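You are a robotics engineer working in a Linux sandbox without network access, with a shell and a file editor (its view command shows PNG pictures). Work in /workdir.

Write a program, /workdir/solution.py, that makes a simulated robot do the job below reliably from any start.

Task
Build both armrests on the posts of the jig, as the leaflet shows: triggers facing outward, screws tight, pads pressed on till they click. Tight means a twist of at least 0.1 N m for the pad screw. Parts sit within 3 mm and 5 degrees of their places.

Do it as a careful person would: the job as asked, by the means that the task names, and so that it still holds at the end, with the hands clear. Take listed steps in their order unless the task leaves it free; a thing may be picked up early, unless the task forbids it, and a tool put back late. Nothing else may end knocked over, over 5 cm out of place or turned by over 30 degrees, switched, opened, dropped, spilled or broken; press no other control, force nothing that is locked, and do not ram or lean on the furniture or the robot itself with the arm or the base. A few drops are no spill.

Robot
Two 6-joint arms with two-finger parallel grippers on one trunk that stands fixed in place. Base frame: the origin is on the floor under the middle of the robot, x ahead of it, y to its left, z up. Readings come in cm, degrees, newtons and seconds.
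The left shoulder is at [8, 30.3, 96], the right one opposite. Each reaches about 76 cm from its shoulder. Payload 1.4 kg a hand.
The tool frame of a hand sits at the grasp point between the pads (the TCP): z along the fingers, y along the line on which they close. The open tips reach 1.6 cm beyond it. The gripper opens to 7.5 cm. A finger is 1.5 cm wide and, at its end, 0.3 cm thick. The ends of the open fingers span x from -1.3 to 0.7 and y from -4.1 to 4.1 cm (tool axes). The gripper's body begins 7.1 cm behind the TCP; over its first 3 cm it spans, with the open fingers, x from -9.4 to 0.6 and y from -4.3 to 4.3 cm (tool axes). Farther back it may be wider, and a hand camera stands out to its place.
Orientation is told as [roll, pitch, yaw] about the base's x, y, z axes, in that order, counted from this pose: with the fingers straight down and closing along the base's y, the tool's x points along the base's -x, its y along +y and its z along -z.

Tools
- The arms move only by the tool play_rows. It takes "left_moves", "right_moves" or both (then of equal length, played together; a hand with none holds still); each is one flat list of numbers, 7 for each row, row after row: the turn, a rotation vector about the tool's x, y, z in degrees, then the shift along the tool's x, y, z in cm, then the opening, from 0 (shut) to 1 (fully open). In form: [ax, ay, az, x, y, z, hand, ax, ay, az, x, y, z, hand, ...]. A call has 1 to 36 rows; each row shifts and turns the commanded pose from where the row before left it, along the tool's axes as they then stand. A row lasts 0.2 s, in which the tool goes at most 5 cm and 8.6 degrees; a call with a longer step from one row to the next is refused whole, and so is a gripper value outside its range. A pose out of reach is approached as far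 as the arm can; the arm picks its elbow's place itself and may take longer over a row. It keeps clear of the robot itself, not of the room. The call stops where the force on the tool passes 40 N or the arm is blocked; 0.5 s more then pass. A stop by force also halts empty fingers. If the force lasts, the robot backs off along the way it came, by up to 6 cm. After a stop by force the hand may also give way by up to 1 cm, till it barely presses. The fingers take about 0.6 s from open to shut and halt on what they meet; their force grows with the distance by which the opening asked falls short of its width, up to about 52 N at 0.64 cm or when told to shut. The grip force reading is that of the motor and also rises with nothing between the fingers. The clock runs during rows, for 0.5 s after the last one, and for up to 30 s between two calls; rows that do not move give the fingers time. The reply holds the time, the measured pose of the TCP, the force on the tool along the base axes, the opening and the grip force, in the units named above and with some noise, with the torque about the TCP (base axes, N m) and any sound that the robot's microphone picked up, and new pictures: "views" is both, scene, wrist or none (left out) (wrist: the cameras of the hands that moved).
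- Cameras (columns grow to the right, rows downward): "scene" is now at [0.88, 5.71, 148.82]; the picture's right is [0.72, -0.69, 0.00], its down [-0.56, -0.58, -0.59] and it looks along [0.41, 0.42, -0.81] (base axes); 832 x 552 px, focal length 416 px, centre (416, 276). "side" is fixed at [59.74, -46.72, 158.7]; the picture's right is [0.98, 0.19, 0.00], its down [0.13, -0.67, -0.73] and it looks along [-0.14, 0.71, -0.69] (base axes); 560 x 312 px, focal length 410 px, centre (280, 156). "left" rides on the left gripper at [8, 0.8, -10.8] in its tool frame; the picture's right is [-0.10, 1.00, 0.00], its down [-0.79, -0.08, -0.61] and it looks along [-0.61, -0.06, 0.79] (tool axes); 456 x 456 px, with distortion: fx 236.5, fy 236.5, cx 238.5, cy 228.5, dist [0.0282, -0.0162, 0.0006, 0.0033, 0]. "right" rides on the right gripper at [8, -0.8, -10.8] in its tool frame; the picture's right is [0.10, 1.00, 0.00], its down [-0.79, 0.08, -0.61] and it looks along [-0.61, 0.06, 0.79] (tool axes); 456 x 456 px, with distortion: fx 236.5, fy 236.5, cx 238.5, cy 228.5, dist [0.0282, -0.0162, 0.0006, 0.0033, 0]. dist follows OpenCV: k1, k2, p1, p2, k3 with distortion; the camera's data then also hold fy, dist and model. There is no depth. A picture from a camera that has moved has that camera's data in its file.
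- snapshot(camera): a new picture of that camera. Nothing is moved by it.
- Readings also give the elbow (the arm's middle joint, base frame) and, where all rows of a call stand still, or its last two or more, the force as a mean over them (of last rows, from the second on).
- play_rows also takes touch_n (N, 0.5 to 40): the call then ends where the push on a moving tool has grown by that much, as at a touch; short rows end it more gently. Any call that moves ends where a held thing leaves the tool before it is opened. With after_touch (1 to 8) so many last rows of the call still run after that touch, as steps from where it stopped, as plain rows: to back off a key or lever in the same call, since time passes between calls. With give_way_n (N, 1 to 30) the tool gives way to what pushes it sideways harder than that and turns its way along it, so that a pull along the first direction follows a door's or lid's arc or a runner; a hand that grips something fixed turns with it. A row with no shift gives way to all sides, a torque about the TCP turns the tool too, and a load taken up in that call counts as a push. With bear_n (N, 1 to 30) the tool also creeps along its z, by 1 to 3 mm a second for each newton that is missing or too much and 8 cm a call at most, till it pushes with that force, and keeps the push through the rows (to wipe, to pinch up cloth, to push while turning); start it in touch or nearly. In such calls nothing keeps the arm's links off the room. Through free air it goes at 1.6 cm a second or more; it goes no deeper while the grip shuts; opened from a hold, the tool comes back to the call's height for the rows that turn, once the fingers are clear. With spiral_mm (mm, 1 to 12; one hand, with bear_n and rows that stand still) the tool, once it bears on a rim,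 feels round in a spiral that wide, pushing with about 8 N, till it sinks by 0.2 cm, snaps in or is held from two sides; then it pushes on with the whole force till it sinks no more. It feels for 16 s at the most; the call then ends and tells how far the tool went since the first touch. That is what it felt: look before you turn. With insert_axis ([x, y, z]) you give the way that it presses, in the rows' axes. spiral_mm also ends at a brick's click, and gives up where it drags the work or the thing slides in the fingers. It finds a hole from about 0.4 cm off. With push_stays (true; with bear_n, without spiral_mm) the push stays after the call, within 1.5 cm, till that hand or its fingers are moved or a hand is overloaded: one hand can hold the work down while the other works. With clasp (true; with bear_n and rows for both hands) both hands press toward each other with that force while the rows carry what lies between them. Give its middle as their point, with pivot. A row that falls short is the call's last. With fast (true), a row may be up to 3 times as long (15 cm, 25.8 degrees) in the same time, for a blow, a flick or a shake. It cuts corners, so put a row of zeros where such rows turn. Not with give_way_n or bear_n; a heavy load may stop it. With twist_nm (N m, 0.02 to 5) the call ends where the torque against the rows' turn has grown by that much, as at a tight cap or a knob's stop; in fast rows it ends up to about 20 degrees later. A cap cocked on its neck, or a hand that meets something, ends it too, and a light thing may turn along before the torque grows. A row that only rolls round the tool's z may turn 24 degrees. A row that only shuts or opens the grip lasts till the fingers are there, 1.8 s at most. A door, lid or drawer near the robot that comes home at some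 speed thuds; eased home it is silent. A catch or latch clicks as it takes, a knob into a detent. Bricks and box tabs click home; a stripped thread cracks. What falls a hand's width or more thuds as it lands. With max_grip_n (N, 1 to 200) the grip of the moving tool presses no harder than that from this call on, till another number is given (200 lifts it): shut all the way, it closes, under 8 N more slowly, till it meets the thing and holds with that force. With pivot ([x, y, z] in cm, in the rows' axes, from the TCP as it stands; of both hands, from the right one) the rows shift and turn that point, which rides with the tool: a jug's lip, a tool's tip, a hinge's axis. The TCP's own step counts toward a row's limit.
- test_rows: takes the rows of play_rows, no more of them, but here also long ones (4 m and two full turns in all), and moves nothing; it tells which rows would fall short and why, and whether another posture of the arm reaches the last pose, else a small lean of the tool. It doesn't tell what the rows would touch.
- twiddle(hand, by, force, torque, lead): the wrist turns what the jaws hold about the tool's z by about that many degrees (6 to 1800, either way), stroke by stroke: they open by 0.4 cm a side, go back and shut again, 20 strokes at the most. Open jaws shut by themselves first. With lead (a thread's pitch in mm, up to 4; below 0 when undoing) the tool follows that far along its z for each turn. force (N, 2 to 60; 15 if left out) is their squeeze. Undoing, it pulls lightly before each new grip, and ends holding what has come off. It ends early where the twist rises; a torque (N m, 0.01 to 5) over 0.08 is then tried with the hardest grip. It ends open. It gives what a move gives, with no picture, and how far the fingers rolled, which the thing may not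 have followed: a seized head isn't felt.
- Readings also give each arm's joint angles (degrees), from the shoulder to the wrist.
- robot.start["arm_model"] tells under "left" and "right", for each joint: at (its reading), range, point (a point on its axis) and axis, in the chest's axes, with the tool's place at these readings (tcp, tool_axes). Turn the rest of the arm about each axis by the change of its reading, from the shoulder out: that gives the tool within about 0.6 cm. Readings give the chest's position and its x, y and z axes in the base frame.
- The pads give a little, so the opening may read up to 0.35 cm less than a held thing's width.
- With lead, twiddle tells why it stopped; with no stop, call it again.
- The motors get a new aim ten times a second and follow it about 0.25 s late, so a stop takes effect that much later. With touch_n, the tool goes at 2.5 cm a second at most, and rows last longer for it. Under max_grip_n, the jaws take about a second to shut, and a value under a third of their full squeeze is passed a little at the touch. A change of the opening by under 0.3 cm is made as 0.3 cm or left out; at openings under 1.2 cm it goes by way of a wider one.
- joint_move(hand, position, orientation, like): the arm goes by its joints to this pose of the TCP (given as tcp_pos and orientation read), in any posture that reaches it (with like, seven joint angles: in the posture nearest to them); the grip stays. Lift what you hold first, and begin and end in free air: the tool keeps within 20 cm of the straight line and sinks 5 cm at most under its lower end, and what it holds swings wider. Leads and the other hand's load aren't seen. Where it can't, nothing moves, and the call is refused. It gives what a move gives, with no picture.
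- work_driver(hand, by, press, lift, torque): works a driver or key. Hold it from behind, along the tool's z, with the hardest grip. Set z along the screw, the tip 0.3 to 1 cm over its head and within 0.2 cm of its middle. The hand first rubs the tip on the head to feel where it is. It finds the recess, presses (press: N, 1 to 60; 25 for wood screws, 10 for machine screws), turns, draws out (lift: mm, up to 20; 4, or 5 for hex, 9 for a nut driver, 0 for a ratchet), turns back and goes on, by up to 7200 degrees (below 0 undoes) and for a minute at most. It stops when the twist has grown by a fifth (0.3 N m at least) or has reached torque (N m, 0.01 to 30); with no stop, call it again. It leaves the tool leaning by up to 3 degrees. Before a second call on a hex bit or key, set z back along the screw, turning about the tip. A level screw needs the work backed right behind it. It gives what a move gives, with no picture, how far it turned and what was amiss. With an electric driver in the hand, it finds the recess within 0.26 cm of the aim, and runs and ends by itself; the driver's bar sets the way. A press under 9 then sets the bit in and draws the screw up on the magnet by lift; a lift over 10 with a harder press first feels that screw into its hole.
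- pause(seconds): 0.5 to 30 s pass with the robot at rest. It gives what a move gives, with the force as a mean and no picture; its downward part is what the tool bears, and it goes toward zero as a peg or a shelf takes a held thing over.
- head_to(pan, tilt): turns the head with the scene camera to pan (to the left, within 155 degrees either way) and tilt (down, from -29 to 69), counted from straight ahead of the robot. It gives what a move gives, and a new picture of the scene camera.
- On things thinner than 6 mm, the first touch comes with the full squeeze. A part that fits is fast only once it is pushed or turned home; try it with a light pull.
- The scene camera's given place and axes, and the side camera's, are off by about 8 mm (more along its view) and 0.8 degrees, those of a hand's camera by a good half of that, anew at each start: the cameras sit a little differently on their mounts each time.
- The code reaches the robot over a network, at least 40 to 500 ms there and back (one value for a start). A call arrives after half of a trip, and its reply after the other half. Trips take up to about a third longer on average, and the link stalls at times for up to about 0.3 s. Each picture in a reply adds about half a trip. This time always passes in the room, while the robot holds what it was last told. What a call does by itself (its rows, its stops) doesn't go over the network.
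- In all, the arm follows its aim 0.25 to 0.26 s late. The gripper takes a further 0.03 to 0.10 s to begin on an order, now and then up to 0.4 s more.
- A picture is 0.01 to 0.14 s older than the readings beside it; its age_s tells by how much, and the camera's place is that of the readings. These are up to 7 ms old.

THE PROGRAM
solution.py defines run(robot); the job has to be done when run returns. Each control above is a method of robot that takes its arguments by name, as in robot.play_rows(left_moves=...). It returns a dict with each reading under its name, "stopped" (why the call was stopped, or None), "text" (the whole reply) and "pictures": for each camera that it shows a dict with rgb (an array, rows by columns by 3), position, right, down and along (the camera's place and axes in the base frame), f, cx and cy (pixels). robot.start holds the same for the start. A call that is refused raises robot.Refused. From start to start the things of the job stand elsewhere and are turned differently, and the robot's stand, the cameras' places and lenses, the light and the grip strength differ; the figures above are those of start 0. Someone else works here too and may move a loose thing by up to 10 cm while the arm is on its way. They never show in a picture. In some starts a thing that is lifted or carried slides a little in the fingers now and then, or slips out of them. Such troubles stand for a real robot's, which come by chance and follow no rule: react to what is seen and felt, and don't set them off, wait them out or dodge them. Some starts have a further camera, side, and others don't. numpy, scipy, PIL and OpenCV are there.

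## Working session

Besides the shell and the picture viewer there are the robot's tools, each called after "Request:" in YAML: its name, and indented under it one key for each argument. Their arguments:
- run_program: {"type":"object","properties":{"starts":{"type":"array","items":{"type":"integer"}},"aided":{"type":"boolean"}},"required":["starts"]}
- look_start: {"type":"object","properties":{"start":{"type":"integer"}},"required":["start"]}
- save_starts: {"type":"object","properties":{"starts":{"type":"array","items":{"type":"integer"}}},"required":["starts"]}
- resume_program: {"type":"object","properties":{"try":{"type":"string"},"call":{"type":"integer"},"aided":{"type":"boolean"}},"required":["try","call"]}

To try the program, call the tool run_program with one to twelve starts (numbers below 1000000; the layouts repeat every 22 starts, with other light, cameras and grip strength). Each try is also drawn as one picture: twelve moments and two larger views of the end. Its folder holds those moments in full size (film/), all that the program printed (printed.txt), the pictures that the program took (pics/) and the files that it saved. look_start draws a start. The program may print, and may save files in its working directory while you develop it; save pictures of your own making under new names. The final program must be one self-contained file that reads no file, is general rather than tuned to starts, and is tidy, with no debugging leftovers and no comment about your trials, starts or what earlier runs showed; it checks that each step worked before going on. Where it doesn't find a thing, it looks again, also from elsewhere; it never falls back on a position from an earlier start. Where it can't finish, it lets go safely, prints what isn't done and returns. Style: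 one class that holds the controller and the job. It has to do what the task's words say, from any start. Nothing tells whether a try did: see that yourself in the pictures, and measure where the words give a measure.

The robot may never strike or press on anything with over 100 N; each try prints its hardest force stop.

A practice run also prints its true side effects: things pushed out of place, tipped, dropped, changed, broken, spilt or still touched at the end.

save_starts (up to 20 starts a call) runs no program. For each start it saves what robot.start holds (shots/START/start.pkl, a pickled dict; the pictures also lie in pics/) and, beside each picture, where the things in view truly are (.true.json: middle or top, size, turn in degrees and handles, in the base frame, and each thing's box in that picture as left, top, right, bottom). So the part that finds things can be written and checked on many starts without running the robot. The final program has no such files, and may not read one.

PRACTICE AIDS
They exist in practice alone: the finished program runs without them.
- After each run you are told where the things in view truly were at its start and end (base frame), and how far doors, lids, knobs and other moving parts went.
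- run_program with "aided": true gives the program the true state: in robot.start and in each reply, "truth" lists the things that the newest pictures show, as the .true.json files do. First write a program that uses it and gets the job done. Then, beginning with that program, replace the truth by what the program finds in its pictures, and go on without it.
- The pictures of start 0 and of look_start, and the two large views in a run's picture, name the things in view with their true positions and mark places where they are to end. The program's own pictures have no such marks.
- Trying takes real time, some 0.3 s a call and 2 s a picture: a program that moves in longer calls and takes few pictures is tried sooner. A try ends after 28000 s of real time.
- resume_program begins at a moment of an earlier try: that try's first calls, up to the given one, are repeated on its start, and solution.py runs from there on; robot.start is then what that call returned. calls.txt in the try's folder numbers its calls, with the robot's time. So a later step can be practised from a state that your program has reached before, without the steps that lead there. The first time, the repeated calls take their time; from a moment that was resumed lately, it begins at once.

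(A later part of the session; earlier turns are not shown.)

```bash
cd /workdir && sed -n 1,300p src/f_job.py
```

```text
    # ------------------------------------------------------------ handling parts

    def find(self, kind):
        """A loose part of this kind, and the close view in which it has just been seen."""
        for _ in range(6):
            if not any(thing.sure for thing in self.loose(kind)):
                self.survey()
                self.locate(kind, 1)
            known = [thing for thing in self.loose(kind) if thing.sure]
            if not known:
                break
            view, thing = self.look_at(min(known, key=lambda thing: thing.tries))
            if thing:
                return view, thing
        raise Trouble('no %s was found' % kind)

    def spot(self, view, thing):
        """Find a part anew in the view of the hand that is about to take it."""
        kind, others = thing.kind, [other for other in self.things if other is not thing]
        options, least = [], (0.5 if kind in SHINY else 0.65) - 0.15 * has_fallen(thing)
        for pose in [thing.pose] + [pose for _, pose in detect(view, kind, others, thing.pose[:3, 3], 1.5, int(kind in SHINY), RESTS[kind])]:
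            part = resting(kind, shift(*(pose - thing.pose)[:2, 3]) @ thing.pose, 0.5, 3)
            view.hand.step = np.zeros(6)
            seen, share = fit([(view, part)], others + [part], (4, 3, 2, 2), 5)[0]
            options.append((share if seen > 5 else least, world(part), view.hand.step))
        share, pose, view.hand.step = max(options, key=first)
        self.note('pre-grasp', np.array([o[0] for o in options]), pose[:3,3]-thing.pose[:3,3], view.hand.step, pictures=[(view, [body(kind, pose)])])
        if share < least:
            self.forget(thing)
            raise Trouble('the %s is no longer where it was' % kind)
        thing.pose = pose

    def pick(self, arm, thing, grasp):
        kind = thing.kind
        self.park(self.other(arm))
        above = inverse(arm, shift(z=3.5) @ thing.pose @ grasp.approach)
        arm.opening = next((opening for opening in (7.5, 6, 4.5, 3) if opening > grasp.opening
                            and self.clearance(arm, above, opening) > 1), grasp.opening)
        view = self.go_and_look(arm, above)
        if astray(thing):
            self.align(view)
        else:
            self.spot(view, thing)
        self.trust(arm, view.hand)
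        goal = thing.pose @ grasp.approach
        wider = [grasp.opening + extra for extra in ((0.8,) if kind in SHINY else (2.8, 1.6, 0.8))]
        room = partial(self.clearance, arm, inverse(arm, goal), ignore=[thing], table=False, partner=False, sweep=3.5)
        self.jaws(arm, next((opening for opening in np.minimum(wider, FULL_OPENING) if room(opening) > 0.8), grasp.opening))
        self.line(arm, shift(z=0.6) @ goal)
        self.settle(arm, goal, FINGERTIPS, -0.12, 0.12, 0.08)
        miss = to_step(inv(self.tool(arm)) @ goal)
        self.jaws(arm, 0, grasp.squeeze or PARTS[kind].squeeze)
        arm.held, arm.grip, arm.grip_width = thing, from_step(miss * [1, 0, 1, 0, 1, 0]) @ inv(grasp.pose), grasp.width
        arm.first_grip, thing.seat = arm.grip, None
        self.note('gripped', miss, arm.width, self.reply[arm.name + '_grasp_force'])
        self.line(arm, shift(z=3.5) @ goal, learn=0)
        if grasp.twists:
            arm.grip_width = max(arm.width, 0.7 if kind == 'screw' else grasp.width - 0.25)
        self.check_grip(arm)

    def check_grip(self, arm):
        if arm.width < 0.25:
            self.lose(arm)
        if abs(arm.width - arm.grip_width + 0.1) > 0.4:
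            raise Trouble('the %s is not in the fingers as it should be' % arm.held.kind)

    def release(self, arm, way):
        """Open the fingers a little and draw the hand back."""
        room, arm.held = 0.5 if arm.held.kind == 'screw' else 0.9, None
        self.jaws(arm, arm.width + room)
        self.line(arm, shift(*way) @ self.tool(arm), learn=0, shake=room > 0.5, hold=2)

    def put_down(self, arm, pose):
        goal = pose @ inv(arm.grip)
        goal = shift(z=max(0, TABLE + 0.06 - apply(goal, FINGER[:, :3])[:, 2].min())) @ goal
        self.travel(arm, shift(z=3) @ goal)
        self.line(arm, shift(z=0.4) @ goal)
        self.settle(arm, goal, FINGERTIPS, 0.1, 0.5, 0.2, 3)
        height = apply(self.tool(arm), FINGERTIPS)[2] - apply(goal, FINGERTIPS)[2]
        self.probe(arm, FINGERTIPS, height + 0.1, height - 0.2)
        arm.held.pose, arm.held.distance = pose, np.inf
        overhung = arm.held.kind == 'column' and pose[2, 2] > 0.7 and goal[2, 3] < TABLE + 6
        self.release(arm, -4.5 * unit(goal[:3, 2] * [1, 1, 0]) + [0, 0, 0.5] if overhung else [0, 0, 3.5])

    def rake(self, thing):
        """Push a part into the open with shut fingers."""
        arm, tool, way, outcome = self.choose_stroke(thing)
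        self.note('RAKE', thing.kind, arm.name, apply(tool, FINGER_ENDS), way, inverse(arm, tool), outcome[:2, 3], yaw_of(outcome))
        self.park(self.other(arm))
        self.jaws(arm, 0, 20)
        self.travel(arm, shift(z=3) @ tool)
        self.line(arm, shift(z=0.6) @ tool)
        self.settle(arm, tool, FINGER_ENDS, -0.1, 0.1, 0.12, 5)
        if thing.kind in FOOTPRINTS:
            self.line(arm, shift(*way) @ tool, step=0.4, learn=0)
        else:
            for share in (0, 1):
                self.line(arm, shift(*share * way - [0, 0, 0.4]) @ tool, step=0.4, learn=0, push=(FINGER_ENDS, [0, 0, -1.5]))
        self.note('raked', apply(self.tool(arm), FINGER_ENDS))
        self.line(arm, shift(*way + [0, 0, 3]) @ tool, learn=0)
        thing.pose, thing.distance = outcome, np.inf
        self.look_at(thing)

    def set_aside(self, arm):
        """Put what the hand holds back on the table: level if it can be, or else with the hand turned as it was at the pick."""
        stages, spheres = self.staging_poses(arm.held), box_beads(BOXES[arm.held.kind])
        slid = to_step(arm.grip @ inv(arm.first_grip)) * [1, 0, 1, 0, 1, 0]
        arm.grip = from_step(slid * (arm.held.kind not in SHINY)) @ arm.first_grip
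        if not np.isfinite(self.put_costs(arm, arm.held, stages, [grasp(inv(arm.grip), arm.width)], 3.2).min()):
            now, then = (place_beads(stages[0] @ inv(arm.first_grip) @ grip, spheres)[:, 2].min() for grip in (arm.grip, arm.first_grip))
            stages, arm.grip = shift(z=max(then - now, 0)) @ stages, arm.first_grip
        self.put_down(arm, stages[self.best_pose(arm, shift(z=0.3) @ stages, 3.2)])

    def tip_out(self, arm, end, away):
        """Tilt the held plate over a free spot, clear of a place, so that what lies in it slides off one end."""
        stages = self.staging_poses(arm.held)
        stages = stages[norm(stages[:, :2, 3] - away[:2]) > 10]
        options, boxes = [], self.obstacles([arm.held])
        for side, low in itertools.product((1, -1), repeat=2):
            corner = shift(2 * side, 7 * low)
            tilts = np.array([shift(z=0.7) @ shift(x=2 * side) @ rot(X, -low * angle) @ rot(Y, side * min(angle, 18)) @ inv(corner)
                              for angle in range(0, 61, 10)])
            poses = stages[:, None] @ tilts
            costs = self.put_costs(arm, arm.held, poses.reshape(-1, 4, 4), [grasp(inv(arm.grip), arm.width)], 1).reshape(len(stages), -1)
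            room = box_gap(np.c_[apply(stages, [0, 3 * low, 0.5]), np.zeros(len(stages))][:, None], *boxes)
            for path, cost in zip(poses, costs.max(1) + (low != end) + 0.2 * np.maximum(9 - room, 0) + self.random.uniform(0, 0.6, len(stages))):
                options.append((cost, path @ inv(arm.grip)))
        for cost, path in sorted(options, key=first)[:40]:
            if np.isfinite(cost) and self.clearance(arm, inverse(arm, path), partner=False).min() > 0.4:
                self.travel(arm, shift(z=2.5) @ path[0])
                self.drive(arm, inverse(arm, path).repeat(2, 0), learn=0)
                self.play(arm, [arm.aim + (-1) ** k * np.array([0, 0, 0, 1.5, 1.5, 4]) for k in range(8)] + [arm.aim], hold=3)
                self.note('tipped', cost, arm.held.pose[:3, 3])
                self.line(arm, shift(z=1) @ path[-1], learn=0)
                return
        raise Trouble('there is no room to tip the plate out')

    def post_observer(self, arm, seat):
        """Bring the other hand's camera to where it best adds to what this hand's camera tells of the held part."""
        observer, part, marks = self.other(arm), arm.held, np.array(PARTS[arm.held.kind].marks)
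        observer.opening = FULL_OPENING
        hands, parts = self.robot_bodies()
        parts = [piece for piece in parts if hands[arm.name] in lineage(piece)]

        def telling(viewer, q):
            camera = body('block', forward(viewer, q) @ viewer.mount)
            blockers = [piece for piece in parts if piece.kind != 'camera' or viewer is observer]
            return information(Record(**{**vars(viewer.lens), 'camera': camera, 'robot_parts': blockers}), part, self.things)

        def doubt(q):
            covariance = np.linalg.inv(own + telling(observer, q))
            levers = np.vstack([np.c_[np.eye(3), np.radians(np.cross(np.eye(3), mark)).T] for mark in marks])
            return np.diag(levers @ covariance @ levers.T) @ np.tile([1, 1, 0.3], len(marks))

        own = telling(arm, self.joints(arm)) + np.diag(np.array([0.3, 0.3, 0.3, 4, 4, 4]) ** -2.0)
        for near, far in ((13, 22), (20, 34)):
            options, rays = self.viewpoints(observer, apply(world(part), marks.mean(0)), near, far, clear=False)
            steep = unit(rays)[:, 2]
            good = (steep > 0.2) & (norm(options - self.joints(observer)) > 25)
            for height in (seat.part.stand, seat.part.entry + 3.5):
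                good &= self.apart(observer, options, inverse(arm, self.over(arm, seat, height))) > 1.5
            merits = [doubt(q) * (1 + 6 * max(seat.part.steep - rise, 0)) for q, rise in zip(options[good][:70], steep[good])]
            for goal in options[good][np.argsort(merits)[:25 * (len(merits) > 3)].astype(int)]:
                if self.route(observer, goal, 0):
                    self.travel(observer, goal)
                    return

    def measure(self, arm):
        """Find from both hands' cameras how the held part sits in the fingers, and where the hands are against the jig."""
        views = self.views(arm, self.other(arm))
        hand, shiny = views[0].hand, arm.held.kind in SHINY
        grip, doubt, pivot = arm.grip, GRIP_DOUBT, shift(*FINGERTIPS)
        if shiny:
            # Coils and threads are hard to make out, so each look starts afresh from how they were at the pick.
            grip = arm.first_grip
            doubt, pivot = AXIAL_GRIP_DOUBT, pivot @ rot(Y, np.degrees(np.arctan2(grip[0, 2], grip[2, 2])))
        fixed = [thing for thing in self.things if not thing.loose and thing.kind in ('jig', 'column', 'trigger', 'plate', 'holder')]
        fingers = [part for part in views[1].robot_parts if part.kind == 'finger' and part.parent is hand]

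        def sight(swing, slide, wide):
            guess = pivot @ rot(Y, swing) @ inv(pivot) @ grip @ shift(z=-slide)
            held = loosened(arm.held.kind, guess, np.multiply(doubt, [wide, 1, wide, 1, wide, 1]), pivot, hand)
            bodies = [thing if thing is self.jig else loosened(thing.kind, thing.usual, SEAT_DOUBT, thing.usual @ shift(*PARTS[thing.kind].middle))
                      for thing in fixed]
            others = bodies + [held] + [thing for thing in self.things if thing not in fixed + [arm.held]]
            for view in views:
                view.hand.step = np.zeros(6)
            fit([(views[1], item) for item in bodies], others, (4, 3), 4)
            carried = [(view, held) for view in views] + [(views[1], finger) for finger in fingers]
            search(carried + [(views[0], item) for item in bodies], others, [hand, held.parent], reach=16 if wide == 1 else 28)
            results = fit(carried + [(view, item) for view in views for item in bodies], others, (3, 3, 2, 2))
            self.note('measured', results[:4], held.parent.step, hand.step, views[1].hand.step, np.array([overall(results[4 + k::len(bodies)]) for k in range(len(bodies))]),
                      pictures=[(view, bodies + [held] + fingers) for view in views])
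            return overall(results[:2]), world(held), list(map(world, bodies)), [view.hand.step for view in views]

        outcomes = [sight(0, 0, 1)]
        for swing, slide in SLIPS:
            if not shiny and max(outcomes, key=first)[0] < 0.7:
                outcomes.append(sight(swing, slide, 3))
        share, pose, poses, steps = max(outcomes, key=first)
        if not shiny and share < 0.58:
            raise Trouble('the %s cannot be made out in the fingers' % arm.held.kind)
        for thing, found in zip(fixed, poses):
            thing.pose = found
        for view, step in zip(views, steps):
            view.hand.step = step
            self.trust(view.arm, view.hand)
        arm.grip, arm.held.pose = inv(world(hand)) @ pose, pose

    def miss(self, arm, seat):
        """Where the leading point of the held part is, counted from its place."""
        mark = PARTS[arm.held.kind].marks[0]
        return apply(inv(seat.host.pose) @ self.tool(arm) @ arm.grip, mark) - apply(seat.offset, mark)

    def over(self, arm, seat, height, aside=(0, 0)):
        """The tool pose that holds the part over its seat."""
        return seat.host.pose @ shift(*aside, height) @ seat.offset @ inv(arm.grip)

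    def tip(self, arm):
        return apply(arm.grip, PARTS[arm.held.kind].marks[0])

    def hover(self, arm, seat, height, aside=(0, 0), highest=0.7, lowest=0.12, looks=4):
        """Bring the held part, by eye, to where a dip of the shoulder lands it at this height over its seat."""
        part = seat.part
        for _ in range(looks):
            self.settle(arm, self.over(arm, seat, height, aside), self.tip(arm), lowest, highest, part.aim, 4, part.turn)
            self.measure(arm)
            self.note('hover', self.miss(arm, seat), to_step(inv(seat.host.pose @ seat.offset) @ arm.held.pose)[3:])
            if self.settle(arm, self.over(arm, seat, height, aside), self.tip(arm), lowest - 0.07, highest + 0.2, 1.25 * part.aim, 0, 1.5 * part.turn):
                return

    def approach(self, arm, seat):
        """Carry the held part to just over its seat, with the other hand's camera looking on."""
        self.travel(arm, self.over(arm, seat, seat.part.entry + 1.5))
        arm.held.seat = seat
        self.check_grip(arm)
        self.post_observer(arm, seat)
        self.measure(arm)
        self.line(arm, self.over(arm, seat, seat.part.entry + 0.7))

    def feel_about(self, arm, seat):
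        """Places round a seat's middle to try in turn; every few tries the onlooking camera moves to a new spot."""
        for count, aside in enumerate(SEARCH):
            if count % 3 == 2:
                self.post_observer(arm, seat)
                self.measure(arm)
            yield aside

    def upper_hole(self, seat):
        """How far the plate's hole lies beside a screw's seat in the column."""
        spots = apply(inv(seat.host.pose) @ seat.post.parts['plate'].pose, PARTS['plate'].marks)
        return min(spots[:, :2] - seat.offset[:2, 3], key=norm)

    def enter(self, arm, seat, release=None):
        """Feel the held part into the mouth of its seat, and on to the height at which it is to be let go, if one is given."""
        part, screw = seat.part, arm.held.kind == 'screw'
        self.approach(arm, seat)
        for aside in self.feel_about(arm, seat):
            # As the wrist yields, a screw's tip skids the way that the fingers point.
            aim = aside + 0.6 * self.upper_hole(seat) - 0.11 * (inv(seat.host.pose) @ self.tool(arm))[:2, 2] if screw else aside
            self.hover(arm, seat, part.mouth, aim, 0.7 + part.entry - part.mouth, 0.12 + part.entry - part.mouth)
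            height = self.miss(arm, seat)[2]
            self.probe(arm, self.tip(arm), height - part.mouth + 0.33, height - part.entry - 0.1)
            self.note('probed', self.miss(arm, seat), np.array(aim, float))
            if self.sink(arm, seat, release):
                return
            for radius in part.rubs:
                self.measure(arm)
                centre = aside + self.upper_hole(seat) if screw and self.miss(arm, seat)[2] > part.entry - 0.12 else aside
                before = self.miss(arm, seat)
                self.scrub(arm, self.tip(arm), apply(self.over(arm, seat, 0, centre), self.tip(arm)), radius)
                self.note('rubbed', before, np.array(centre, float), self.miss(arm, seat))
                if self.sink(arm, seat, release):
                    return
            self.hoist(arm, self.tip(arm), part.entry + 0.45 - self.miss(arm, seat)[2])
        raise Trouble('the %s does not go in' % arm.held.kind)

    def sink(self, arm, seat, release):
        """Whether the held part is in the mouth of its seat and goes on to the height of its release."""
        height = self.miss(arm, seat)[2]
        if height > seat.part.mouth - 0.16:
            return False
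        if release and height > release + 0.1:
            self.probe(arm, self.tip(arm), height - release, 0)
        return not release or self.miss(arm, seat)[2] < min(release + 0.25, seat.part.mouth - 0.22)

    def seat_pad(self, arm, seat):
        """Hook the pad's pocket over one corner of the plate, draw it against the plate's end and side, and level it."""
        def askew(side, end, roll, pitch, across, along, height=0):
            return (seat.host.pose @ seat.offset @ shift(-1.9 * side, 7 * end, 1.1 + height) @ rot(Y, side * roll) @ rot(X, -end * pitch)
                    @ shift(side * (1.9 + across), end * (along - 7)) @ inv(arm.grip))

        self.approach(arm, seat)
        corners = sorted(itertools.product((1, -1), repeat=2), key=lambda signs: -joint_room(inverse(arm, askew(*signs, 6, 2.5, 0, 0, 0.9))))
        for side, end in corners:
            point, axes = self.tip(arm), (seat.host.pose @ seat.offset)[:3, :3] * [side, end, 1]
            self.line(arm, askew(side, end, 6, 2.5, 0.3, 0.3, 0.9))
            self.settle(arm, askew(side, end, 6, 2.5, 0.3, 0.3), point, 0.6, 1.1, 0.08, 4, 0.6)
            for pose, force in (((6, 2.5, 0.3, 0.3), [0, 0, -3]), ((6, 2.5, 0.3, 0), [0, -3, -2.5]), ((6, 0, 0.3, 0), [0, -2.5, -3]),
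```

```bash
cd /workdir && sed -n 301,600p src/f_job.py
```

```text
                                ((6, 0, 0, 0), [-4, 0, -3]), ((0, 0, 0, 0, -0.5), [-3, 0, -5]), ((0, 0, 0, 0, -0.9), [0, 0, -6])):
                self.lean(arm, askew(side, end, *pose), point, axes @ force)
            self.lean(arm, self.tool(arm), point, [0, 0, -1], 2)
            self.measure(arm)
            self.note('pad', self.misfit(arm.held, seat))
            if (self.misfit(arm.held, seat) < [0.5, 0.55]).all():
                return
            self.line(arm, self.over(arm, seat, seat.part.entry + 0.8), learn=0)
            self.check_grip(arm)
            self.measure(arm)
        raise Trouble('the pad does not go onto its plate')

    def press_home(self, pad):
        """Press on the middle of a pad with shut fingers, harder each time, till it clicks."""
        top, options = apply(pad.pose, [0, 0, PAD_HEIGHT]), []
        tools = np.array([pinch(*top, heading, tilt) for heading in range(-80, 81, 10) for tilt in range(0, 61, 4)])
        for arm in self.arms.values():
            for tool, cost in zip(tools, self.grasp_costs(arm, pad, tools, 0, 2.5)):
                if np.isfinite(cost):
                    q = inverse(arm, tool)
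                    way = apply(tool, FINGER_ENDS) - link_poses(arm, q)[2][:3, 3]
                    force = np.r_[way[:2] / max(-way[2], norm(way[:2]) / 0.4), -1]
                    options.append((cost + 30 * abs(self.lead(arm, q, (FINGER_ENDS, force))).max(), arm, tool, force))
        if not options:
            raise Trouble('no hand reaches the top of the pad')
        cost, arm, tool, force = min(options, key=first)
        self.note('press', cost, arm.name, inverse(arm, tool), force)
        self.park(self.other(arm))
        self.travel(arm, shift(z=2.5) @ tool)
        self.jaws(arm, 0, 20)
        self.line(arm, shift(z=-0.2) @ tool, learn=0)
        for newtons in (18, 22, 26, 30, 34, 38):
            self.bear(arm, inverse(arm, tool), FINGER_ENDS, 5)
            self.lean(arm, tool, FINGER_ENDS, newtons * force, 4, 2)
            self.note('  pressed', newtons, apply(self.tool(arm), FINGER_ENDS) - apply(tool, FINGER_ENDS), self.reply[arm.name + '_wrist_force'])
            self.lean(arm, tool, FINGER_ENDS, [0, 0, -3], 3, 0)
            if self.heard('snap'):
                break
        self.line(arm, shift(z=2.5) @ tool, learn=0)
        if not self.heard('snap'):
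            raise Trouble('the pad did not click')

    def heard(self, word):
        return any(word in sound for sound in self.sounds)

    def insert(self, arm, seat, grasp):
        """Put the held part into its seat and let go of it; if it does not rest there as it should, take it again."""
        thing, self.sounds = arm.held, []
        for attempt in range(3):
            if attempt:
                thing.pose = flat(*thing.pose[:2, 3], yaw_of(thing.pose), max(thing.pose[2, 3], (seat.host.pose @ seat.offset)[2, 3] + grasp.release))
                self.pick(arm, thing, grasp)
            if thing.kind == 'pad':
                self.seat_pad(arm, seat)
            else:
                self.enter(arm, seat, grasp.release)
            if thing.kind == 'column':
                self.slide_down(arm, seat)
            elif thing.kind == 'plate':
                self.hover(arm, seat, 0.35, highest=0.13, lowest=-0.13, looks=6)
            elif thing.kind == 'screw':
                self.note('unrelaxed', self.miss(arm, seat), apply(inv(seat.host.pose @ seat.offset) @ self.tool(arm), FINGER[:, :3])[:, 2].min())
                self.relax(arm)
            self.note('down', self.miss(arm, seat))
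            self.release(arm, [0, 0, 3.5])
            if thing.kind == 'screw':
                self.unsure = arm, thing
            if self.unsure or self.seated(arm, thing, seat):
                return
        self.forget(thing)
        raise Trouble('the %s does not stay in its seat' % thing.kind)

    def check_seat(self):
        """Look whether the part that is in doubt rests in its seat."""
        arm, thing = self.unsure
        thing.seat.post.parts.pop(thing.seat.name, None)
        thing.loose = True
        self.park(self.other(arm))
        if thing.kind == 'screw':
            self.check_screw(thing, thing.seat)
        elif not self.seated(arm, thing, thing.seat, (1, 2), 0.15):
            self.forget(thing)
        self.unsure = None

    def check_screw(self, screw, seat):
        """Look down into a plate. A screw that stands in its hole counts as mounted, and one that has toppled is taken back to the table."""
        plate, place, findings = seat.post.parts['plate'], seat.host.pose @ seat.offset, []
        self.things = [thing for thing in self.things if thing is not screw and not astray(thing)]
        for _ in range(6):
            view = self.look_down(apply(place, [0, 0, 0.5]), 16, 0.98)
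            if view is None:
                raise Trouble('there is no way to look into the plate')
            share = self.align(view)[plate]
            if share > 0.42:
                findings.append(stray_screw(view, plate, np.copysign(3.6, (inv(plate.pose) @ place)[1, 3])))
            self.note('SCREW', share, findings and (round(findings[-1][0], 3), findings[-1][2]), view.arm.name, unit(world(view.camera)[:3, 3] - place[:3, 3])[2], pictures=[(view, [plate, body('screw', findings[-1][1] if findings and findings[-1][0] > 0.035 else place @ shift(z=0.68))])])
            if len(findings) == 3 or len(findings) == 1 and findings[0][0] < 0.022 and not findings[0][2]:
                break
            self.look_elsewhere(view, place[:3, 3])
        if not findings:
            for name in ('plate', *holes(seat.post)):
                self.forget(seat.post.parts.pop(name, screw))
            return
        strength, pose, _ = sorted(findings, key=first)[len(findings) // 2]
        if strength > 0.037:
            stray = body('screw', pose)
            stray.loose = stray.sure = True
            self.things.append(stray)
            move = self.choose_move(stray, [seat], False)
            if move is None:
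                raise Trouble('no hand gets at the screw in the plate')
            self.note('RETRIEVE', move.arm.name, move.cost, bool(move.grasp.twists), inverse(move.arm, pose @ move.grasp.approach))
            self.pick(move.arm, stray, move.grasp)
            self.put_down(move.arm, move.target)
        elif np.mean([empty for _, _, empty in findings]) > 0.5:
            self.forget(screw)
        else:
            self.things.append(screw)
            self.count_in(screw, seat, place)

    def count_in(self, thing, seat, pose):
        thing.pose = thing.usual = pose @ shift(z=seat.part.stand)
        thing.loose, seat.post.parts[seat.name] = False, thing

    def seated(self, arm, thing, seat, looks=(0, 1, 2), caution=0):
        """Whether a part is seen to rest in its seat, and so counts as mounted. In doubt, the hand's camera looks again from elsewhere."""
        part, let_go, place = seat.part, thing.pose, seat.host.pose @ seat.offset
        for look in looks:
            if look:
                options, rays = self.viewpoints(arm, top_of(thing), part.distance - 4, part.distance + 6)
                if len(options):
                    self.travel(arm, options[np.argmax(unit(rays)[:, 2] + self.random.uniform(0, 0.4, len(options)))], hold=3)
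            views, results = self.views(arm, self.other(arm)), []
            for guess, roam in ((place, 0), (let_go, 0), (let_go, 2)):
                results.append(self.inspect(thing, views, guess, roam))
                share, thing.pose = max(results, key=first)
                beside, over = self.misfit(thing, seat)
                self.note('INSERTED', thing.kind, share, self.misfit(thing, seat))
                if share > caution + (0.45 if thing.kind in SHINY else 0.6) and beside < part.play and over < 0.4:
                    found = to_step(inv(place) @ thing.pose) * [1, 1, 0, 0, 0, 1] * (thing.kind in ('trigger', 'plate'))
                    self.count_in(thing, seat, place @ from_step(found))
                    return True
        return False

    def misfit(self, thing, seat):
        """How far the marks of a part lie beside their places at the most, and how far over them."""
        marks = PARTS[thing.kind].marks
        misses = apply(inv(seat.host.pose) @ thing.pose, marks) - apply(seat.offset, marks)
        return np.array([norm(misses[:, :2]).max(), misses[:, 2].max()])

    def inspect(self, thing, views, guess, roam):
        """How much of a part's outline is seen where it has come to rest on the jig, and its pose. It is sought near a guess."""
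        part = loosened(thing.kind, guess, [0.3, 0.3, 0.5, 4, 4, 4], guess @ shift(*PARTS[thing.kind].middle))
        fixed = [t for t in self.things if not t.loose and t.kind in ('jig', 'column', 'trigger', 'plate') and t is not thing]
        others = [part] + [t for t in self.things if t is not thing]
        if roam:
            search([(view, part) for view in views], others, [part.parent], roam, 24)
        results = fit([(view, item) for item in [part] + fixed for view in views], others, (5, 4, 3, 2, 2), 3).reshape(-1, len(views), 2)
        self.note('inspected', results[0], part.parent.step, np.array([overall(r) for r in results[1:]]), pictures=[(view, [part]) for view in views])
        return overall(results[0]), world(part)

    def seats(self, kind, post, hole=0):
        """The poses in which a part may go onto a post; hole tells a screw's place along the column's top."""
        height, yaws = SEATS[kind]
        if kind == 'column':
            host, offsets = self.jig, [shift(0, 7 * post.side, height) @ rot(Z, 90 * post.side)]
        else:
            host = {**post.plan, **post.parts}['plate' if kind == 'pad' else 'column']
            height -= post.driven.get(hole, 0)
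            offsets = [shift(1.35 * (kind == 'trigger'), hole, height) @ rot(Z, yaw) for yaw in yaws]
        return [Record(post=post, name=hole or kind, part=PARTS[kind], host=host, offset=offset) for offset in offsets]

    def open_seats(self, kind):
        """The seats that a part of this kind may take next. Of a post's screws the far one comes first, so no hand passes over one."""
        seats = []
        for post in self.posts:
            for name in [name for name in (holes(post) if kind == 'screw' else [kind]) if name not in post.parts][:1]:
                seats += self.seats(kind, post, name if kind == 'screw' else 0)
        return seats

    # ------------------------------------------------------------ the driver

    def draw_driver(self, screws):
        """Take the driver from its holder, with the arm and the grasp that reach all screws; each is a list of seats."""
        grasps = GRASPS['driver']

        def costs(arm):
            return self.put_costs(arm, self.driver, [self.driver.pose], grasps, 7.5)[0] + sum(
                self.put_costs(arm, self.driver, [seat.host.pose @ seat.offset for seat in seats], grasps, 2.5).min(0) for seats in screws)

        cost, arm, grasp = min(((cost, arm, grasp.pose) for arm in self.arms.values() for cost, grasp in zip(costs(arm), grasps)), key=first)
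        if not np.isfinite(cost):
            raise Trouble('no grasp of the driver reaches all screws')
        self.park(self.other(arm))
        arm.opening = FULL_OPENING
        view = self.go_and_look(arm, self.driver.pose @ grasp @ shift(z=-6))
        foot = body('block', self.holder.pose, sigma=[0.6, 0.6, 0.05, 0.1, 0.1, 2])
        pair = [body('driver', DRIVER_STOWED, foot), body('holder', np.eye(4), foot)]
        results = fit([(view, item) for item in pair], pair, (6, 4, 3, 2, 2), 10)
        self.note('driver', cost, results, foot.step, view.hand.step, pictures=[(view, pair[::-1])])
        if results[0, 1] < 0.5:
            raise Trouble('the driver is not in its holder')
        self.driver.pose, self.holder.pose = map(world, pair)
        self.holder.usual = self.holder.pose
        self.trust(arm, view.hand)
        goal = self.driver.pose @ grasp
        self.line(arm, goal)
        self.settle(arm, goal, FINGERTIPS, -0.15, 0.15, 0.08)
        self.jaws(arm, 0)
        start, arm.aim = self.tool(arm), arm.read.copy()
        arm.held, arm.grip, arm.grip_width = self.driver, inv(start) @ self.driver.pose, grasps[0].width
        self.note('gripped', to_step(inv(goal) @ start), arm.width)
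        self.check_grip(arm)
        for rise in range(1, 9):
            self.line(arm, shift(z=rise) @ start, learn=0)
            self.note('  drawn', rise, to_step(inv(self.holder.pose) @ self.driver.pose), self.reply[arm.name + '_wrist_force'])
            if self.tool(arm)[2, 3] < start[2, 3] + rise - 2.5:
                raise Trouble('the driver sticks in its holder')
        return arm

    def set_bit(self, arm, seat):
        """Put the bit into a screw's recess."""
        self.approach(arm, seat)
        for aside in self.feel_about(arm, seat):
            self.hover(arm, seat, seat.part.mouth, aside, lowest=0.2)
            height = self.miss(arm, seat)[2]
            self.probe(arm, self.tip(arm), height - seat.part.stand + 0.15, height - seat.part.entry - 0.1)
            self.measure(arm)
            miss = self.miss(arm, seat)
            self.note('bit', miss)
            if norm(miss[:2] - aside) < 0.17 and miss[2] < seat.part.mouth - 0.16:
                return
            self.hoist(arm, self.tip(arm), seat.part.entry + 0.5 - miss[2])
        raise Trouble('the bit does not find the screw')

    def run_screw(self, arm, seat):
        """Press the driver on till its clutch clicks; returns whether the screw is tight."""
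        start, height = self.tool(arm), self.miss(arm, seat)[2]
        force, most, heights, twists, self.sounds = 11.0, 15.0, [], [], []
        self.bear(arm, inverse(arm, start), self.tip(arm), 6)
        for _ in range(30):
            q = inverse(arm, shift(z=max(self.miss(arm, seat)[2] - height, -1.4)) @ start)
            while self.bear(arm, q, self.tip(arm), force)['stopped'] and force > 8:
                force = most = force - 0.75
            reply = self.call('pause', seconds=2)
            heights.append(self.miss(arm, seat)[2])
            twists.append(reply[arm.name + '_moment'][2])
            self.note('  run', force, self.miss(arm, seat), twists[-1], reply[arm.name + '_wrist_force'])
            if self.heard('click') or norm(self.miss(arm, seat)[:2]) > 0.8 or len(heights) > 8 and heights[-9] - heights[-1] < 0.04:
                break
            if len(heights) > 1 and heights[-2] - heights[-1] < 0.08:
                force = min(force + 0.75, most)
        twisted = self.heard('click') or np.mean(twists[-3:]) - np.percentile(twists, 10) > 0.22
        self.bear(arm, q, self.tip(arm), 3)
        # The twist that is left in the bit wedges it in the recess.
        centre = apply(self.tool(arm), self.tip(arm))
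        unwound = shift(*centre) @ rot(Z, 8) @ shift(*-centre) @ self.tool(arm)
        self.line(arm, unwound, learn=0, push=(self.tip(arm), [0, 0, -3]))
        self.measure(arm)
        miss = self.miss(arm, seat)
        self.note('run', twisted, miss, self.reply[arm.name + '_moment'])
        seated = norm(miss[:2]) < 0.45
        if seated:
            seat.post.driven[seat.name] = np.clip(seat.part.stand - miss[2] + seat.post.driven.get(seat.name, 0), 0, 0.75)
        for turn in (0, 5, -5, 10):
            self.line(arm, shift(z=2.5) @ shift(*centre) @ rot(Z, turn) @ shift(*-centre) @ unwound, learn=0)
            self.note('  out', self.miss(arm, seat))
            if self.miss(arm, seat)[2] > miss[2] + 1.2:
                return twisted and seated and seat.post.driven[seat.name] > 0.42
        raise Trouble('the bit sticks in the screw')

    def slide_down(self, arm, seat):
        """Let the held part slide down its guide till it stops."""
        for _ in range(12):
            height = self.miss(arm, seat)[2]
            self.line(arm, self.over(arm, seat, max(height - 1, -0.2)), step=0.3, learn=0.3 * (height > 1), push=(self.tip(arm), [0, 0, -0.5]))
            self.note('  slid', self.miss(arm, seat), self.reply[arm.name + '_wrist_force'])
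            if self.miss(arm, seat)[2] > height - 0.05:
                return

    def stow_driver(self, arm):
        seat = Record(part=PARTS['driver'], host=self.holder, offset=DRIVER_STOWED)
        self.enter(arm, seat)
        self.slide_down(arm, seat)
        self.note('stowed', self.miss(arm, seat))
        arm.held = None
        self.jaws(arm, FULL_OPENING)
        self.line(arm, self.tool(arm) @ shift(z=-6), learn=0)
        self.driver.pose = self.holder.pose @ DRIVER_STOWED
```

```bash
cd /workdir && cat src/c_motion.py
```

```text
class ArmrestBuilder:
    def __init__(self, robot):
        self.robot = robot
        self.random = np.random.default_rng(0)
        self.reply = robot.start
        self.things, self.sounds, self.posts, self.doubtful, self.vain_looks = [], [], [], [], []
        self.driver, self.unsure, self.counted, self.setbacks = None, None, False, 0
        self.last_seen, self.mislaid = np.zeros(3), set()
        self.arms = {name: Record(name=name, side=side, nominal=Record(side=side, base=shift(6, 30 * side, 96)),
                                  base=shift(6, 30 * side, 96), offset=np.zeros(6), backlash=BACKLASH,
                                  slack=np.zeros(6), load=np.zeros(6), friction=np.ones(6), read=None, held=None, grip=None,
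                                  opening=min(robot.start[name + '_opening'], FULL_OPENING))
                     for name, side in SIDES.items()}
        self.take_readings(robot.start)
        for arm in self.arms.values():
            arm.aim, arm.usual_base = arm.read.copy(), arm.base
            arm.lens = make_view(robot.start['pictures'][arm.name], None, [])
            arm.mount = arm.given_mount = inv(arm.read_pose) @ picture_pose(robot.start['pictures'][arm.name])

    # ------------------------------------------------------------ readings

    def call(self, control, **arguments):
        reply = getattr(self.robot, control)(**arguments)
        if 'left_tcp_pos' in reply:
            self.take_readings(reply)
        self.sounds += [line for line in reply['text'].split('\n') if line.startswith('heard')]
        return reply

    def take_readings(self, reply):
        self.reply = reply
        for arm in self.arms.values():
            roll, pitch, yaw = reply[arm.name + '_orientation']
            arm.read_pose = shift(*reply[arm.name + '_tcp_pos']) @ rot(Z, yaw) @ rot(Y, pitch) @ rot(X, roll) @ FINGERS_DOWN
            coarse = np.delete(reply[arm.name + '_joint angles'], 2)
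            weights = np.array([6, 6, 6, 1, 1, 1])
            misses = to_step(inv(forward(arm.nominal, coarse + NUDGES)) @ arm.read_pose) * weights
            slope = (misses[0] - misses[1:]).T / NUDGES.max()
            read = coarse + np.linalg.solve(slope.T @ slope + np.eye(6), slope.T @ misses[0])
            if arm.read is not None:
                arm.slack = np.clip(arm.slack - (read - arm.read), -arm.backlash, arm.backlash)
            arm.read = read
            arm.width = reply[arm.name + '_opening']
            if arm.held:
                arm.held.pose = self.tool(arm) @ arm.grip

    def joints(self, arm):
        return arm.read + arm.offset + arm.slack

    def tool(self, arm):
        return forward(arm, self.joints(arm))

    def other(self, arm):
        return self.arms['right' if arm.name == 'left' else 'left']

    # ------------------------------------------------------------ collisions

    def obstacles(self, ignore=(), sweep=0):
        """The boxes round all things. Drawn out downward by sweep, they also bar a way from so far above."""
        frames, halves = [], []
        for thing in self.things:
            if not any(thing is t for t in ignore):
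                for box in np.reshape(getattr(thing, 'boxes', None) or BOXES[thing.kind], (-1, 3, 2)):
                    frames.append(inv(shift(z=-sweep / 2) @ thing.pose @ shift(*box.mean(1))))
                    halves.append((box[:, 1] - box[:, 0] + sweep * abs(thing.pose[2, :3])) / 2)
        return frames, halves

    def body(self, arm, q, opening):
        """Spheres on the hand, and spheres on the links of the arm."""
        poses = link_poses(arm, q)
        links = np.concatenate([place_beads(pose, spheres) for pose, spheres in zip(poses, ARM)], -2)
        return place_beads(poses[3], hand_beads(opening)), links

    def clearance(self, arm, q, opening=None, ignore=(), table=True, load=True, partner=True, spare=0, sweep=0):
        """Gap between the arm at joint angles q (..., 6) and everything else; spare is given up of the allowance round its bulky parts."""
        opening = arm.width if opening is None else opening
        hand, links = self.body(arm, q, opening)
        if arm.held and load:
            hand = np.concatenate([hand, place_beads(forward(arm, q) @ arm.grip, box_beads(BOXES[arm.held.kind]))], -2)
        spheres = np.concatenate([hand, links], -2)
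        spheres[..., 3] = np.maximum(spheres[..., 3] - spare, 0)
        gap = box_gap(spheres, *self.obstacles([arm.held, *ignore], sweep))
        bulky = spheres if table else spheres[..., 2 * len(FINGER):2 * len(FINGER) + len(PALM), :]
        gap = np.minimum(gap, (bulky[..., 2] - bulky[..., 3]).min(-1) - TABLE)
        commanded = place_beads(forward(arm.nominal, q - arm.offset), bulk(opening))
        gap = np.minimum(gap, box_gap(commanded, *TRUNK))
        if partner:
            gap = np.minimum(gap, self.apart(arm, q, self.joints(self.other(arm))))
        return gap

    def apart(self, arm, q, other_q):
        """Gap between the arm at joint angles q (..., 6) and the other arm at other_q."""
        ours, theirs = self.outline(arm, q)[..., None, :], self.outline(self.other(arm), other_q)
        return (norm(ours[..., :3] - theirs[:, :3]) - ours[..., 3] - theirs[:, 3]).min((-1, -2))

    def outline(self, arm, q):
        """A few large spheres round a whole arm, to keep the two arms apart."""
        poses = link_poses(arm, q)
        hand = np.array([[0, 0, 0, 3], [-1.5, 0, -3.5, 4.5], [-2, 0, -7, 6], [-7, 0, -7, 6], [-4.4, 0, -13, 4.5],
                         [3, 0, -12, 2.5], [8.7, 0, -12, 3]])
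        return np.concatenate([place_beads(pose, spheres) for pose, spheres in zip(poses, ARM + [hand])], -2)

    def headroom(self):
        """How high over the table the hands travel: above any loose part, wherever it may have been put."""
        return 4.0 if self.posts and not self.open_seats('column') else 9.7

    # ------------------------------------------------------------ moving

    def play(self, arm, aims, hold=0, **options):
        """Send commanded joint angles to the arm as rows; returns the last reply."""
        rows, last = [], arm.aim
        for aim in np.clip(aims, *(LIMITS + [-2.6, 2.6]).T):
            for count in itertools.count(1):
                poses = forward(arm.nominal, np.linspace(last, aim, count + 1))
                steps = to_step(inv(poses[:-1]) @ poses[1:])
                if norm(steps[:, :3]).max() < 4.8 and norm(steps[:, 3:]).max() < 8.4:
                    break
            rows += [[*step[3:], *step[:3]] for step in steps]
            last = aim
        rows += [[0] * 6] * hold
        for first in range(0, len(rows), 36):
            moves = [float(v) for row in rows[first:first + 36] for v in (*row, arm.opening / FULL_OPENING)]
            extra = {k: v for k, v in options.items() if k != 'views' or first + 36 >= len(rows)}
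            reply = self.call('play_rows', **{arm.name + '_moves': moves}, **extra)
            if reply['stopped'] or 'out of reach' in reply['text']:
                arm.aim, arm.load = arm.read.copy(), np.zeros(6)
                reply['stopped'] = reply['stopped'] or 'out of reach'
                if 'left the tool' in reply['stopped'] and arm.held:
                    self.lose(arm)
                return reply
        arm.aim = np.array(last)
        return reply

    def lose(self, arm):
        thing, arm.held = arm.held, None
        if thing is self.driver:
            thing.pose = self.holder.pose @ DRIVER_STOWED
        elif thing.seat:
            thing.pose, self.unsure = thing.seat.host.pose @ thing.seat.offset, (arm, thing)
        else:
            self.forget(thing)
        raise Trouble('the %s is not in the fingers' % thing.kind)

    def lead(self, arm, q, push=None):
        """How far the command has to lie beyond the joints to bear what is held, and for a push: a point of the tool and its force."""
        torques = joint_torques(arm, q, *push) if push else np.zeros(6)
        if arm.held:
            part = PARTS[arm.held.kind]
            torques += joint_torques(arm, q, apply(arm.grip, part.middle), [0, 0, part.weight])
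        return torques / STIFFNESS

    def bear(self, arm, q, point, force):
        """With the joints at q, push down at a point of the tool. The push lasts till the next move."""
        arm.load = self.lead(arm, q, (point, [0, 0, -force]))
        return self.play(arm, [q - arm.offset + arm.load])

    def lean(self, arm, goal, point, force, rows=5, stay=5):
        """Ease toward a tool pose against whatever is touched, with a force at a point of the tool and a slight tremor."""
        q = inverse(arm, goal)
        if joint_room(q) < -3:
            raise Trouble('a pose is out of reach')
        arm.load = self.lead(arm, q, (point, force))
        aims = np.linspace(arm.aim, q - arm.offset + arm.load, rows + 1)
        aims = [*aims[1:], *[aims[-1]] * stay]
        sizes = ([0.75] * len(aims) + TREMOR)[-len(aims):]
        return self.play(arm, [aim + (-1) ** k * sizes[k] * WRIST for k, aim in enumerate(aims)])

    def drive(self, arm, path, learn=0.8, shake=True, push=None, widen=0.5, **options):
        """Move through true joint angles. The large joints are led by their friction; a slight tremor frees the wrist of its own."""
        aims, last, way, shaken = [], self.joints(arm), np.zeros(6), WRIST & shake
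        rest = arm.read + np.clip(arm.aim - arm.load - arm.read, -0.5, 0.5)
        for q in path:
            moving = (abs(q - last) > 0.03) | shaken
            way, last = np.where(moving, np.copysign(1, q - last), way), np.where(moving, q, last)
            arm.load = self.lead(arm, last, push)
            friction = arm.friction * (FRICTION_PLAY + FRICTION_BY_REACH * norm((forward(arm, last) - arm.base)[:2, 3]))
            slack_aim = np.where(way == 0, rest, last - arm.offset + way * arm.backlash) + arm.load
            aims.append(slack_aim + way * friction * ~shaken)
        aims += [aims[-1]] * 2 + [slack_aim] * (len(TREMOR) - 3 if shake else 1)
        sizes = [0.75] * (len(aims) - len(TREMOR)) + TREMOR
        reply = self.play(arm, [aim + (-1) ** k * sizes[k] * shaken for k, aim in enumerate(aims)], **options)
        if reply['stopped']:
            # The sag under the driver's weight can pass for a blocked arm.
            if not (arm.held is self.driver is not None and 'blocked;' in reply['stopped'] and abs(last - self.joints(arm)).max() < 8):
                raise Trouble('the %s arm was stopped: %s' % (arm.name, reply['stopped']))
            if self.play(arm, [slack_aim])['stopped']:
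                learn = 0
        arm.last_move = Record(way=way, goal=last, friction=friction)
        self.learn(arm, learn, widen)

    def learn(self, arm, share=0.8, widen=0.5):
        """Make up for a share of the last move's miss from now on; widen is the part of it that is put down to friction."""
        move = arm.last_move
        short = share * move.way * (move.goal - self.joints(arm))
        wider = np.clip(arm.friction * (1 + widen * ~WRIST * short / move.friction), 0.7, 1.4) / arm.friction
        arm.friction = arm.friction * wider
        arm.aim = arm.aim - move.way * (short - (wider - 1) * move.friction)

    def line_joints(self, arm, goal, start=None, step=1.0):
        start = self.tool(arm) if start is None else start
        turn = to_step(inv(start) @ goal)
        count = int(1 + max(norm(turn[:3]) / step, norm(turn[3:]) / (3 * step)))
        return inverse(arm, np.array([start @ from_step(turn * k / count) for k in range(1, count + 1)]))

    def line(self, arm, goal, step=1.0, **options):
        path = self.line_joints(arm, goal, step=step)
        if joint_room(path).min() < -3:
            raise Trouble('a straight move is out of reach')
        self.drive(arm, path, **options)

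    def passage(self, arm, goal, margin):
        """A test of whether a straight move of the joints is free on a way to goal; near the way's ends it asks for less room."""
        start, opening, headroom = self.joints(arm), max(arm.opening, arm.width), self.headroom()
        ends = self.clearance(arm, np.array([start, goal]), opening)

        def free(a, b):
            q = np.linspace(a, b, int(2 + abs(b - a) @ SWEEP / 1.5))
            tools = forward(arm, np.vstack([q, start, goal]))
            heights, ways = altitude(tools), tools[:-2, None, :3, 3] - tools[-2:, :3, 3]
            floor = (heights[-2:] - 2.5 / margin + 0.3 * margin * norm(ways[..., :2])).min(1)
            need = (ends - 0.25 / margin + 0.1 * margin * norm(ways)).min(1)
            return (heights[:-2] >= np.minimum(floor, headroom)).all() and (self.clearance(arm, q, opening) >= np.minimum(need, margin)).all()

        return free

    def route(self, arm, goal, attempts=150, margin=2.5):
        """Joint angles of a free way to goal, if need be from two trees that grow toward each other; None if none is found."""
        start, headroom, free = self.joints(arm), self.headroom(), self.passage(arm, goal, margin)

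        def ladder(q):
            ways, tool = [[q]], forward(arm, q)
            rungs = [inverse(arm, shift(z=headroom + 1 - altitude(tool)) @ tool)] * int(altitude(tool) < headroom)
            for shoulder, elbow in ((q[1] - 6, q[2] - 2), (q[1] - 12, q[2] + 2), (q[1] - 22, q[2] + 10), PARKED[1:3]):
                rungs.append(np.clip([q[0], shoulder, elbow, q[1:4].sum() - shoulder - elbow - 3, *q[4:]], *LIMITS.T))
            for rung in rungs:
                if joint_room(rung) >= 0 and free(ways[-1][-1], rung):
                    ways.append(ways[-1] + [rung])
            return ways

        def shortened(way):
            k = 0
            while k < len(way) - 2:
                if free(way[k], way[k + 2]):
                    del way[k + 1]
                else:
                    k += 1
            return way[1:]

        if free(start, goal):
            return [goal]
        trees = [ladder(start), ladder(goal)]
        for k in range(max(map(len, trees))):
            near, far = (tree[min(k, len(tree) - 1)] for tree in trees)
            if k and free(near[-1], far[-1]):
                return shortened(near + far[::-1])
        for attempt in range(attempts):
            near, far = trees[attempt % 2], trees[1 - attempt % 2]
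            wish = start + (goal - start) * self.random.random() + self.random.normal([0, -10, 0, 0, 0, 0], [15, 20, 20, 25, 20, 30])
            branch = min(near, key=lambda way: norm(way[-1] - wish))
            node = branch[-1] + (wish - branch[-1]) * min(1, self.random.uniform(8, 45) / norm(wish - branch[-1]))
            if joint_room(node) > 0 and free(branch[-1], node):
                near.append(branch + [node])
                facing = min(far, key=lambda way: norm(way[-1] - node))
                if free(node, facing[-1]):
                    return shortened((near[-1] + facing[::-1])[::-1 if attempt % 2 else 1])
        return None

    def lowered(self, arm, way):
        """Bend a way so that it keeps the held part low over the middle of the table, where a slip does little harm."""
        def hazard(*corners):
            q = np.concatenate([np.linspace(a, b, 8) for a, b in zip(corners, corners[1:])])
            x, _, z = np.moveaxis(apply(inv(self.jig.pose) @ forward(arm, q), FINGERTIPS), -1, 0)
            return ((z + 3 * np.maximum(abs(x + 12) - 18, 0))[1:] * (abs(np.diff(q, axis=0)) @ SWEEP)).sum(0)

        free, way = self.passage(arm, way[-1], 2.5), [self.joints(arm)] + way
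        for _ in range(40):
            k = self.random.integers(len(way) - 1)
            part = way[k:k + self.random.integers(2, 4)]
            tools = forward(arm, part[0] + (part[-1] - part[0]) * self.random.uniform(0.1, 1, (60, 1)))
            moves = self.random.normal([0, 0, -2], [6, 6, 4], (60, 3))
            moves[:, 2] = np.maximum(moves[:, 2], self.headroom() + 0.7 - altitude(tools))
            corners = inverse(arm, shift(*moves.T) @ tools)
            corners = corners[joint_room(corners) > 2]
            gains = hazard(*part) - hazard(*np.broadcast_arrays(part[0], corners, part[-1])) - 10 * (4 - len(part))
            if (gains > 0).any():
                corner = corners[np.argmax(gains * self.random.random(len(gains)))]
                if free(part[0], corner) and free(corner, part[-1]):
                    way[k + 1:k + len(part) - 1] = [corner]
        return way[1:]

    def travel(self, arm, goal, **options):
        """Go through free air to joint angles or to a tool pose; slowly where the way is narrow or a part is carried."""
        arm.base = arm.usual_base
        goal = inverse(arm, goal) if goal.ndim == 2 else goal
        if joint_room(goal) < -3:
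            raise Trouble('a pose is out of reach')
        if not self.other(arm).held and self.apart(arm, goal, self.joints(self.other(arm))) < 3.5 - 2 * (not arm.held):
            self.park(self.other(arm))
        wide = self.route(arm, goal)
        way = wide or self.route(arm, goal, 150, 1.5) or self.route(arm, goal, 300, 0.6)
        if way is None:
            raise Trouble('no free way for the %s arm' % arm.name)
        if arm.held:
            way = self.lowered(arm, way)
        if arm.held or not wide:
            self.note('SLOW' if wide else 'NARROW', arm.name, *[apply(forward(arm, q), FINGERTIPS) for q in way])
            corners = [self.joints(arm)] + way
            way = [q for a, b in zip(corners, way) for q in np.linspace(a, b, int(2 + norm(b - a) / (5 if wide else 3)))[1:]]
        before = way[-2] if len(way) > 1 else self.joints(arm)
        ease = goal + (before - goal) * min(1, 2 / (norm(before - goal) + 1e-6))
        self.drive(arm, way[:-1] + [ease, goal], learn=1, shake=False, widen=0, **options)

    def shoulder_arc(self, arm, point):
        """The way that a point of the tool goes for each degree of the shoulder joint."""
        spots = apply(forward(arm, self.joints(arm) + NUDGES[[0, 2]]), point)
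        return (spots[1] - spots[0]) / NUDGES.max()

    def settle(self, arm, goal, point, low, high, tolerance=0.05, tries=10, turn=1.2):
        """Hold a point of the tool between two heights over its place at the goal pose, so that the shoulder joint alone lowers it there."""
        arc = self.shoulder_arc(arm, point)
        wanted = apply(goal, point) + (low + high) / 2 * arc / arc[2]
        tolerances = np.array([tolerance, tolerance, (high - low) / 2, 1.2, 1.2, turn])

        def error(q):
            pose = forward(arm, q)
            miss = wanted - apply(pose, point)
            lean = Rotation.from_matrix(goal[:3, :3] @ pose[:3, :3].T).as_rotvec(degrees=True)
            return np.r_[miss[:2] - miss[2] * arc[:2] / arc[2], miss[2], lean] / tolerances

        distances = [np.inf, np.inf]
        for _ in range(tries):
            q = self.joints(arm)
            miss = error(q)
            self.note('  settle', miss * tolerances, q)
            if abs(miss).max() < 1:
                return True
            distances.append(norm((miss * tolerances)[:3]))
            if min(distances[-3:]) > 1.1 and distances[-1] > 0.75 * distances[-3]:
                raise Trouble('the %s hand is held up' % arm.name)
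            slope = np.array([miss - error(q + nudge) for nudge in NUDGES[1:]]).T / NUDGES.max()
            for large in ([], [0], [2], [0, 2], [1], [0, 1], [1, 2], [0, 1, 2]):
                used, change = large + [3, 4, 5], np.zeros(6)
                change[used] = np.linalg.solve(slope[:, used].T @ slope[:, used] + 0.05 * np.eye(len(used)), slope[:, used].T @ miss)
                if abs(miss - slope @ change).max() < (0.5 if large else 0.9):
                    break
            self.drive(arm, [q + change])
        return abs(error(self.joints(arm))).max() < 1

    def dip(self, arm, point, depth):
        """Lower a point of the tool with the shoulder joint alone; returns how far it went."""
        before, turn = apply(self.tool(arm), point)[2], -depth / self.shoulder_arc(arm, point)[2]
        self.drive(arm, self.joints(arm) + np.outer([0.33, 0.67, 1], [0, turn, 0, 0, 0, 0]), learn=0, shake=False)
        return before - apply(self.tool(arm), point)[2]

    def probe(self, arm, point, depth, clear):
        """Lower a point of the tool by depth, or till it rests on something and the wrist yields. The first part of the way is clear."""
        sunk, extra, stalls, wrist = 0, 0, 0, arm.read[3:5]
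        for _ in range(7):
            way = self.dip(arm, point, depth - sunk + extra)
            sunk, stalls = sunk + way, stalls + (way < 0.06)
            yielded = abs(arm.read[3:5] - wrist).max()
            self.note('  probe', depth, sunk, extra, arm.read[3:5] - wrist, arm.friction[1])
            if yielded > (0.22 if sunk > clear else 0.5):
                return
            if extra == 0 and not clear < sunk < depth:
                self.learn(arm, 0.8 * (stalls < 3))
            else:
                extra += 0.2
            if sunk > depth - 0.1 or extra > 0.9:
                return

    def scrub(self, arm, point, centre, radius):
        """Rub a point of the tool lightly round a place, with the shoulder and the wrist alone, so that it drops into any hole there."""
        q, used, count = self.joints(arm), [1, 3, 4], np.arange(25)
        places = apply(forward(arm, q + NUDGES), point)
        spiral = radius * np.minimum(count / 16, 6 - count / 4) * np.exp(0.25j * np.pi * count)
        spots = np.c_[centre[0] + spiral.real, centre[1] + spiral.imag, np.full(len(count), places[0, 2] - 0.1)]
        path = np.tile(q, (len(count), 1))
        path[:, used] += np.linalg.solve((places[1:] - places[0])[used].T / NUDGES.max(), (spots - places[0]).T).T
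        self.drive(arm, path, learn=0, shake=False, push=(point, [0, 0, -1.2]))

    def relax(self, arm):
        """Shake the wrist about where it stands, so that it no longer strains against what the hand touches."""
        arm.load = np.zeros(6)
        self.play(arm, [arm.read + (-1) ** k * size * np.array([0, 0, 0, 1.2, 1.2, 0]) for k, size in enumerate([1, 1] + TREMOR)])

    def hoist(self, arm, point, height):
        for _ in range(5):
            if height > 0.12:
                height += self.dip(arm, point, -height)
                self.learn(arm)

    def jaws(self, arm, opening, force=200, **options):
        """Open or shut the fingers with the joints at rest."""
        arm.opening = float(np.clip(opening, 0, FULL_OPENING))
        return self.play(arm, [arm.aim], hold=2, max_grip_n=force, **options)
```

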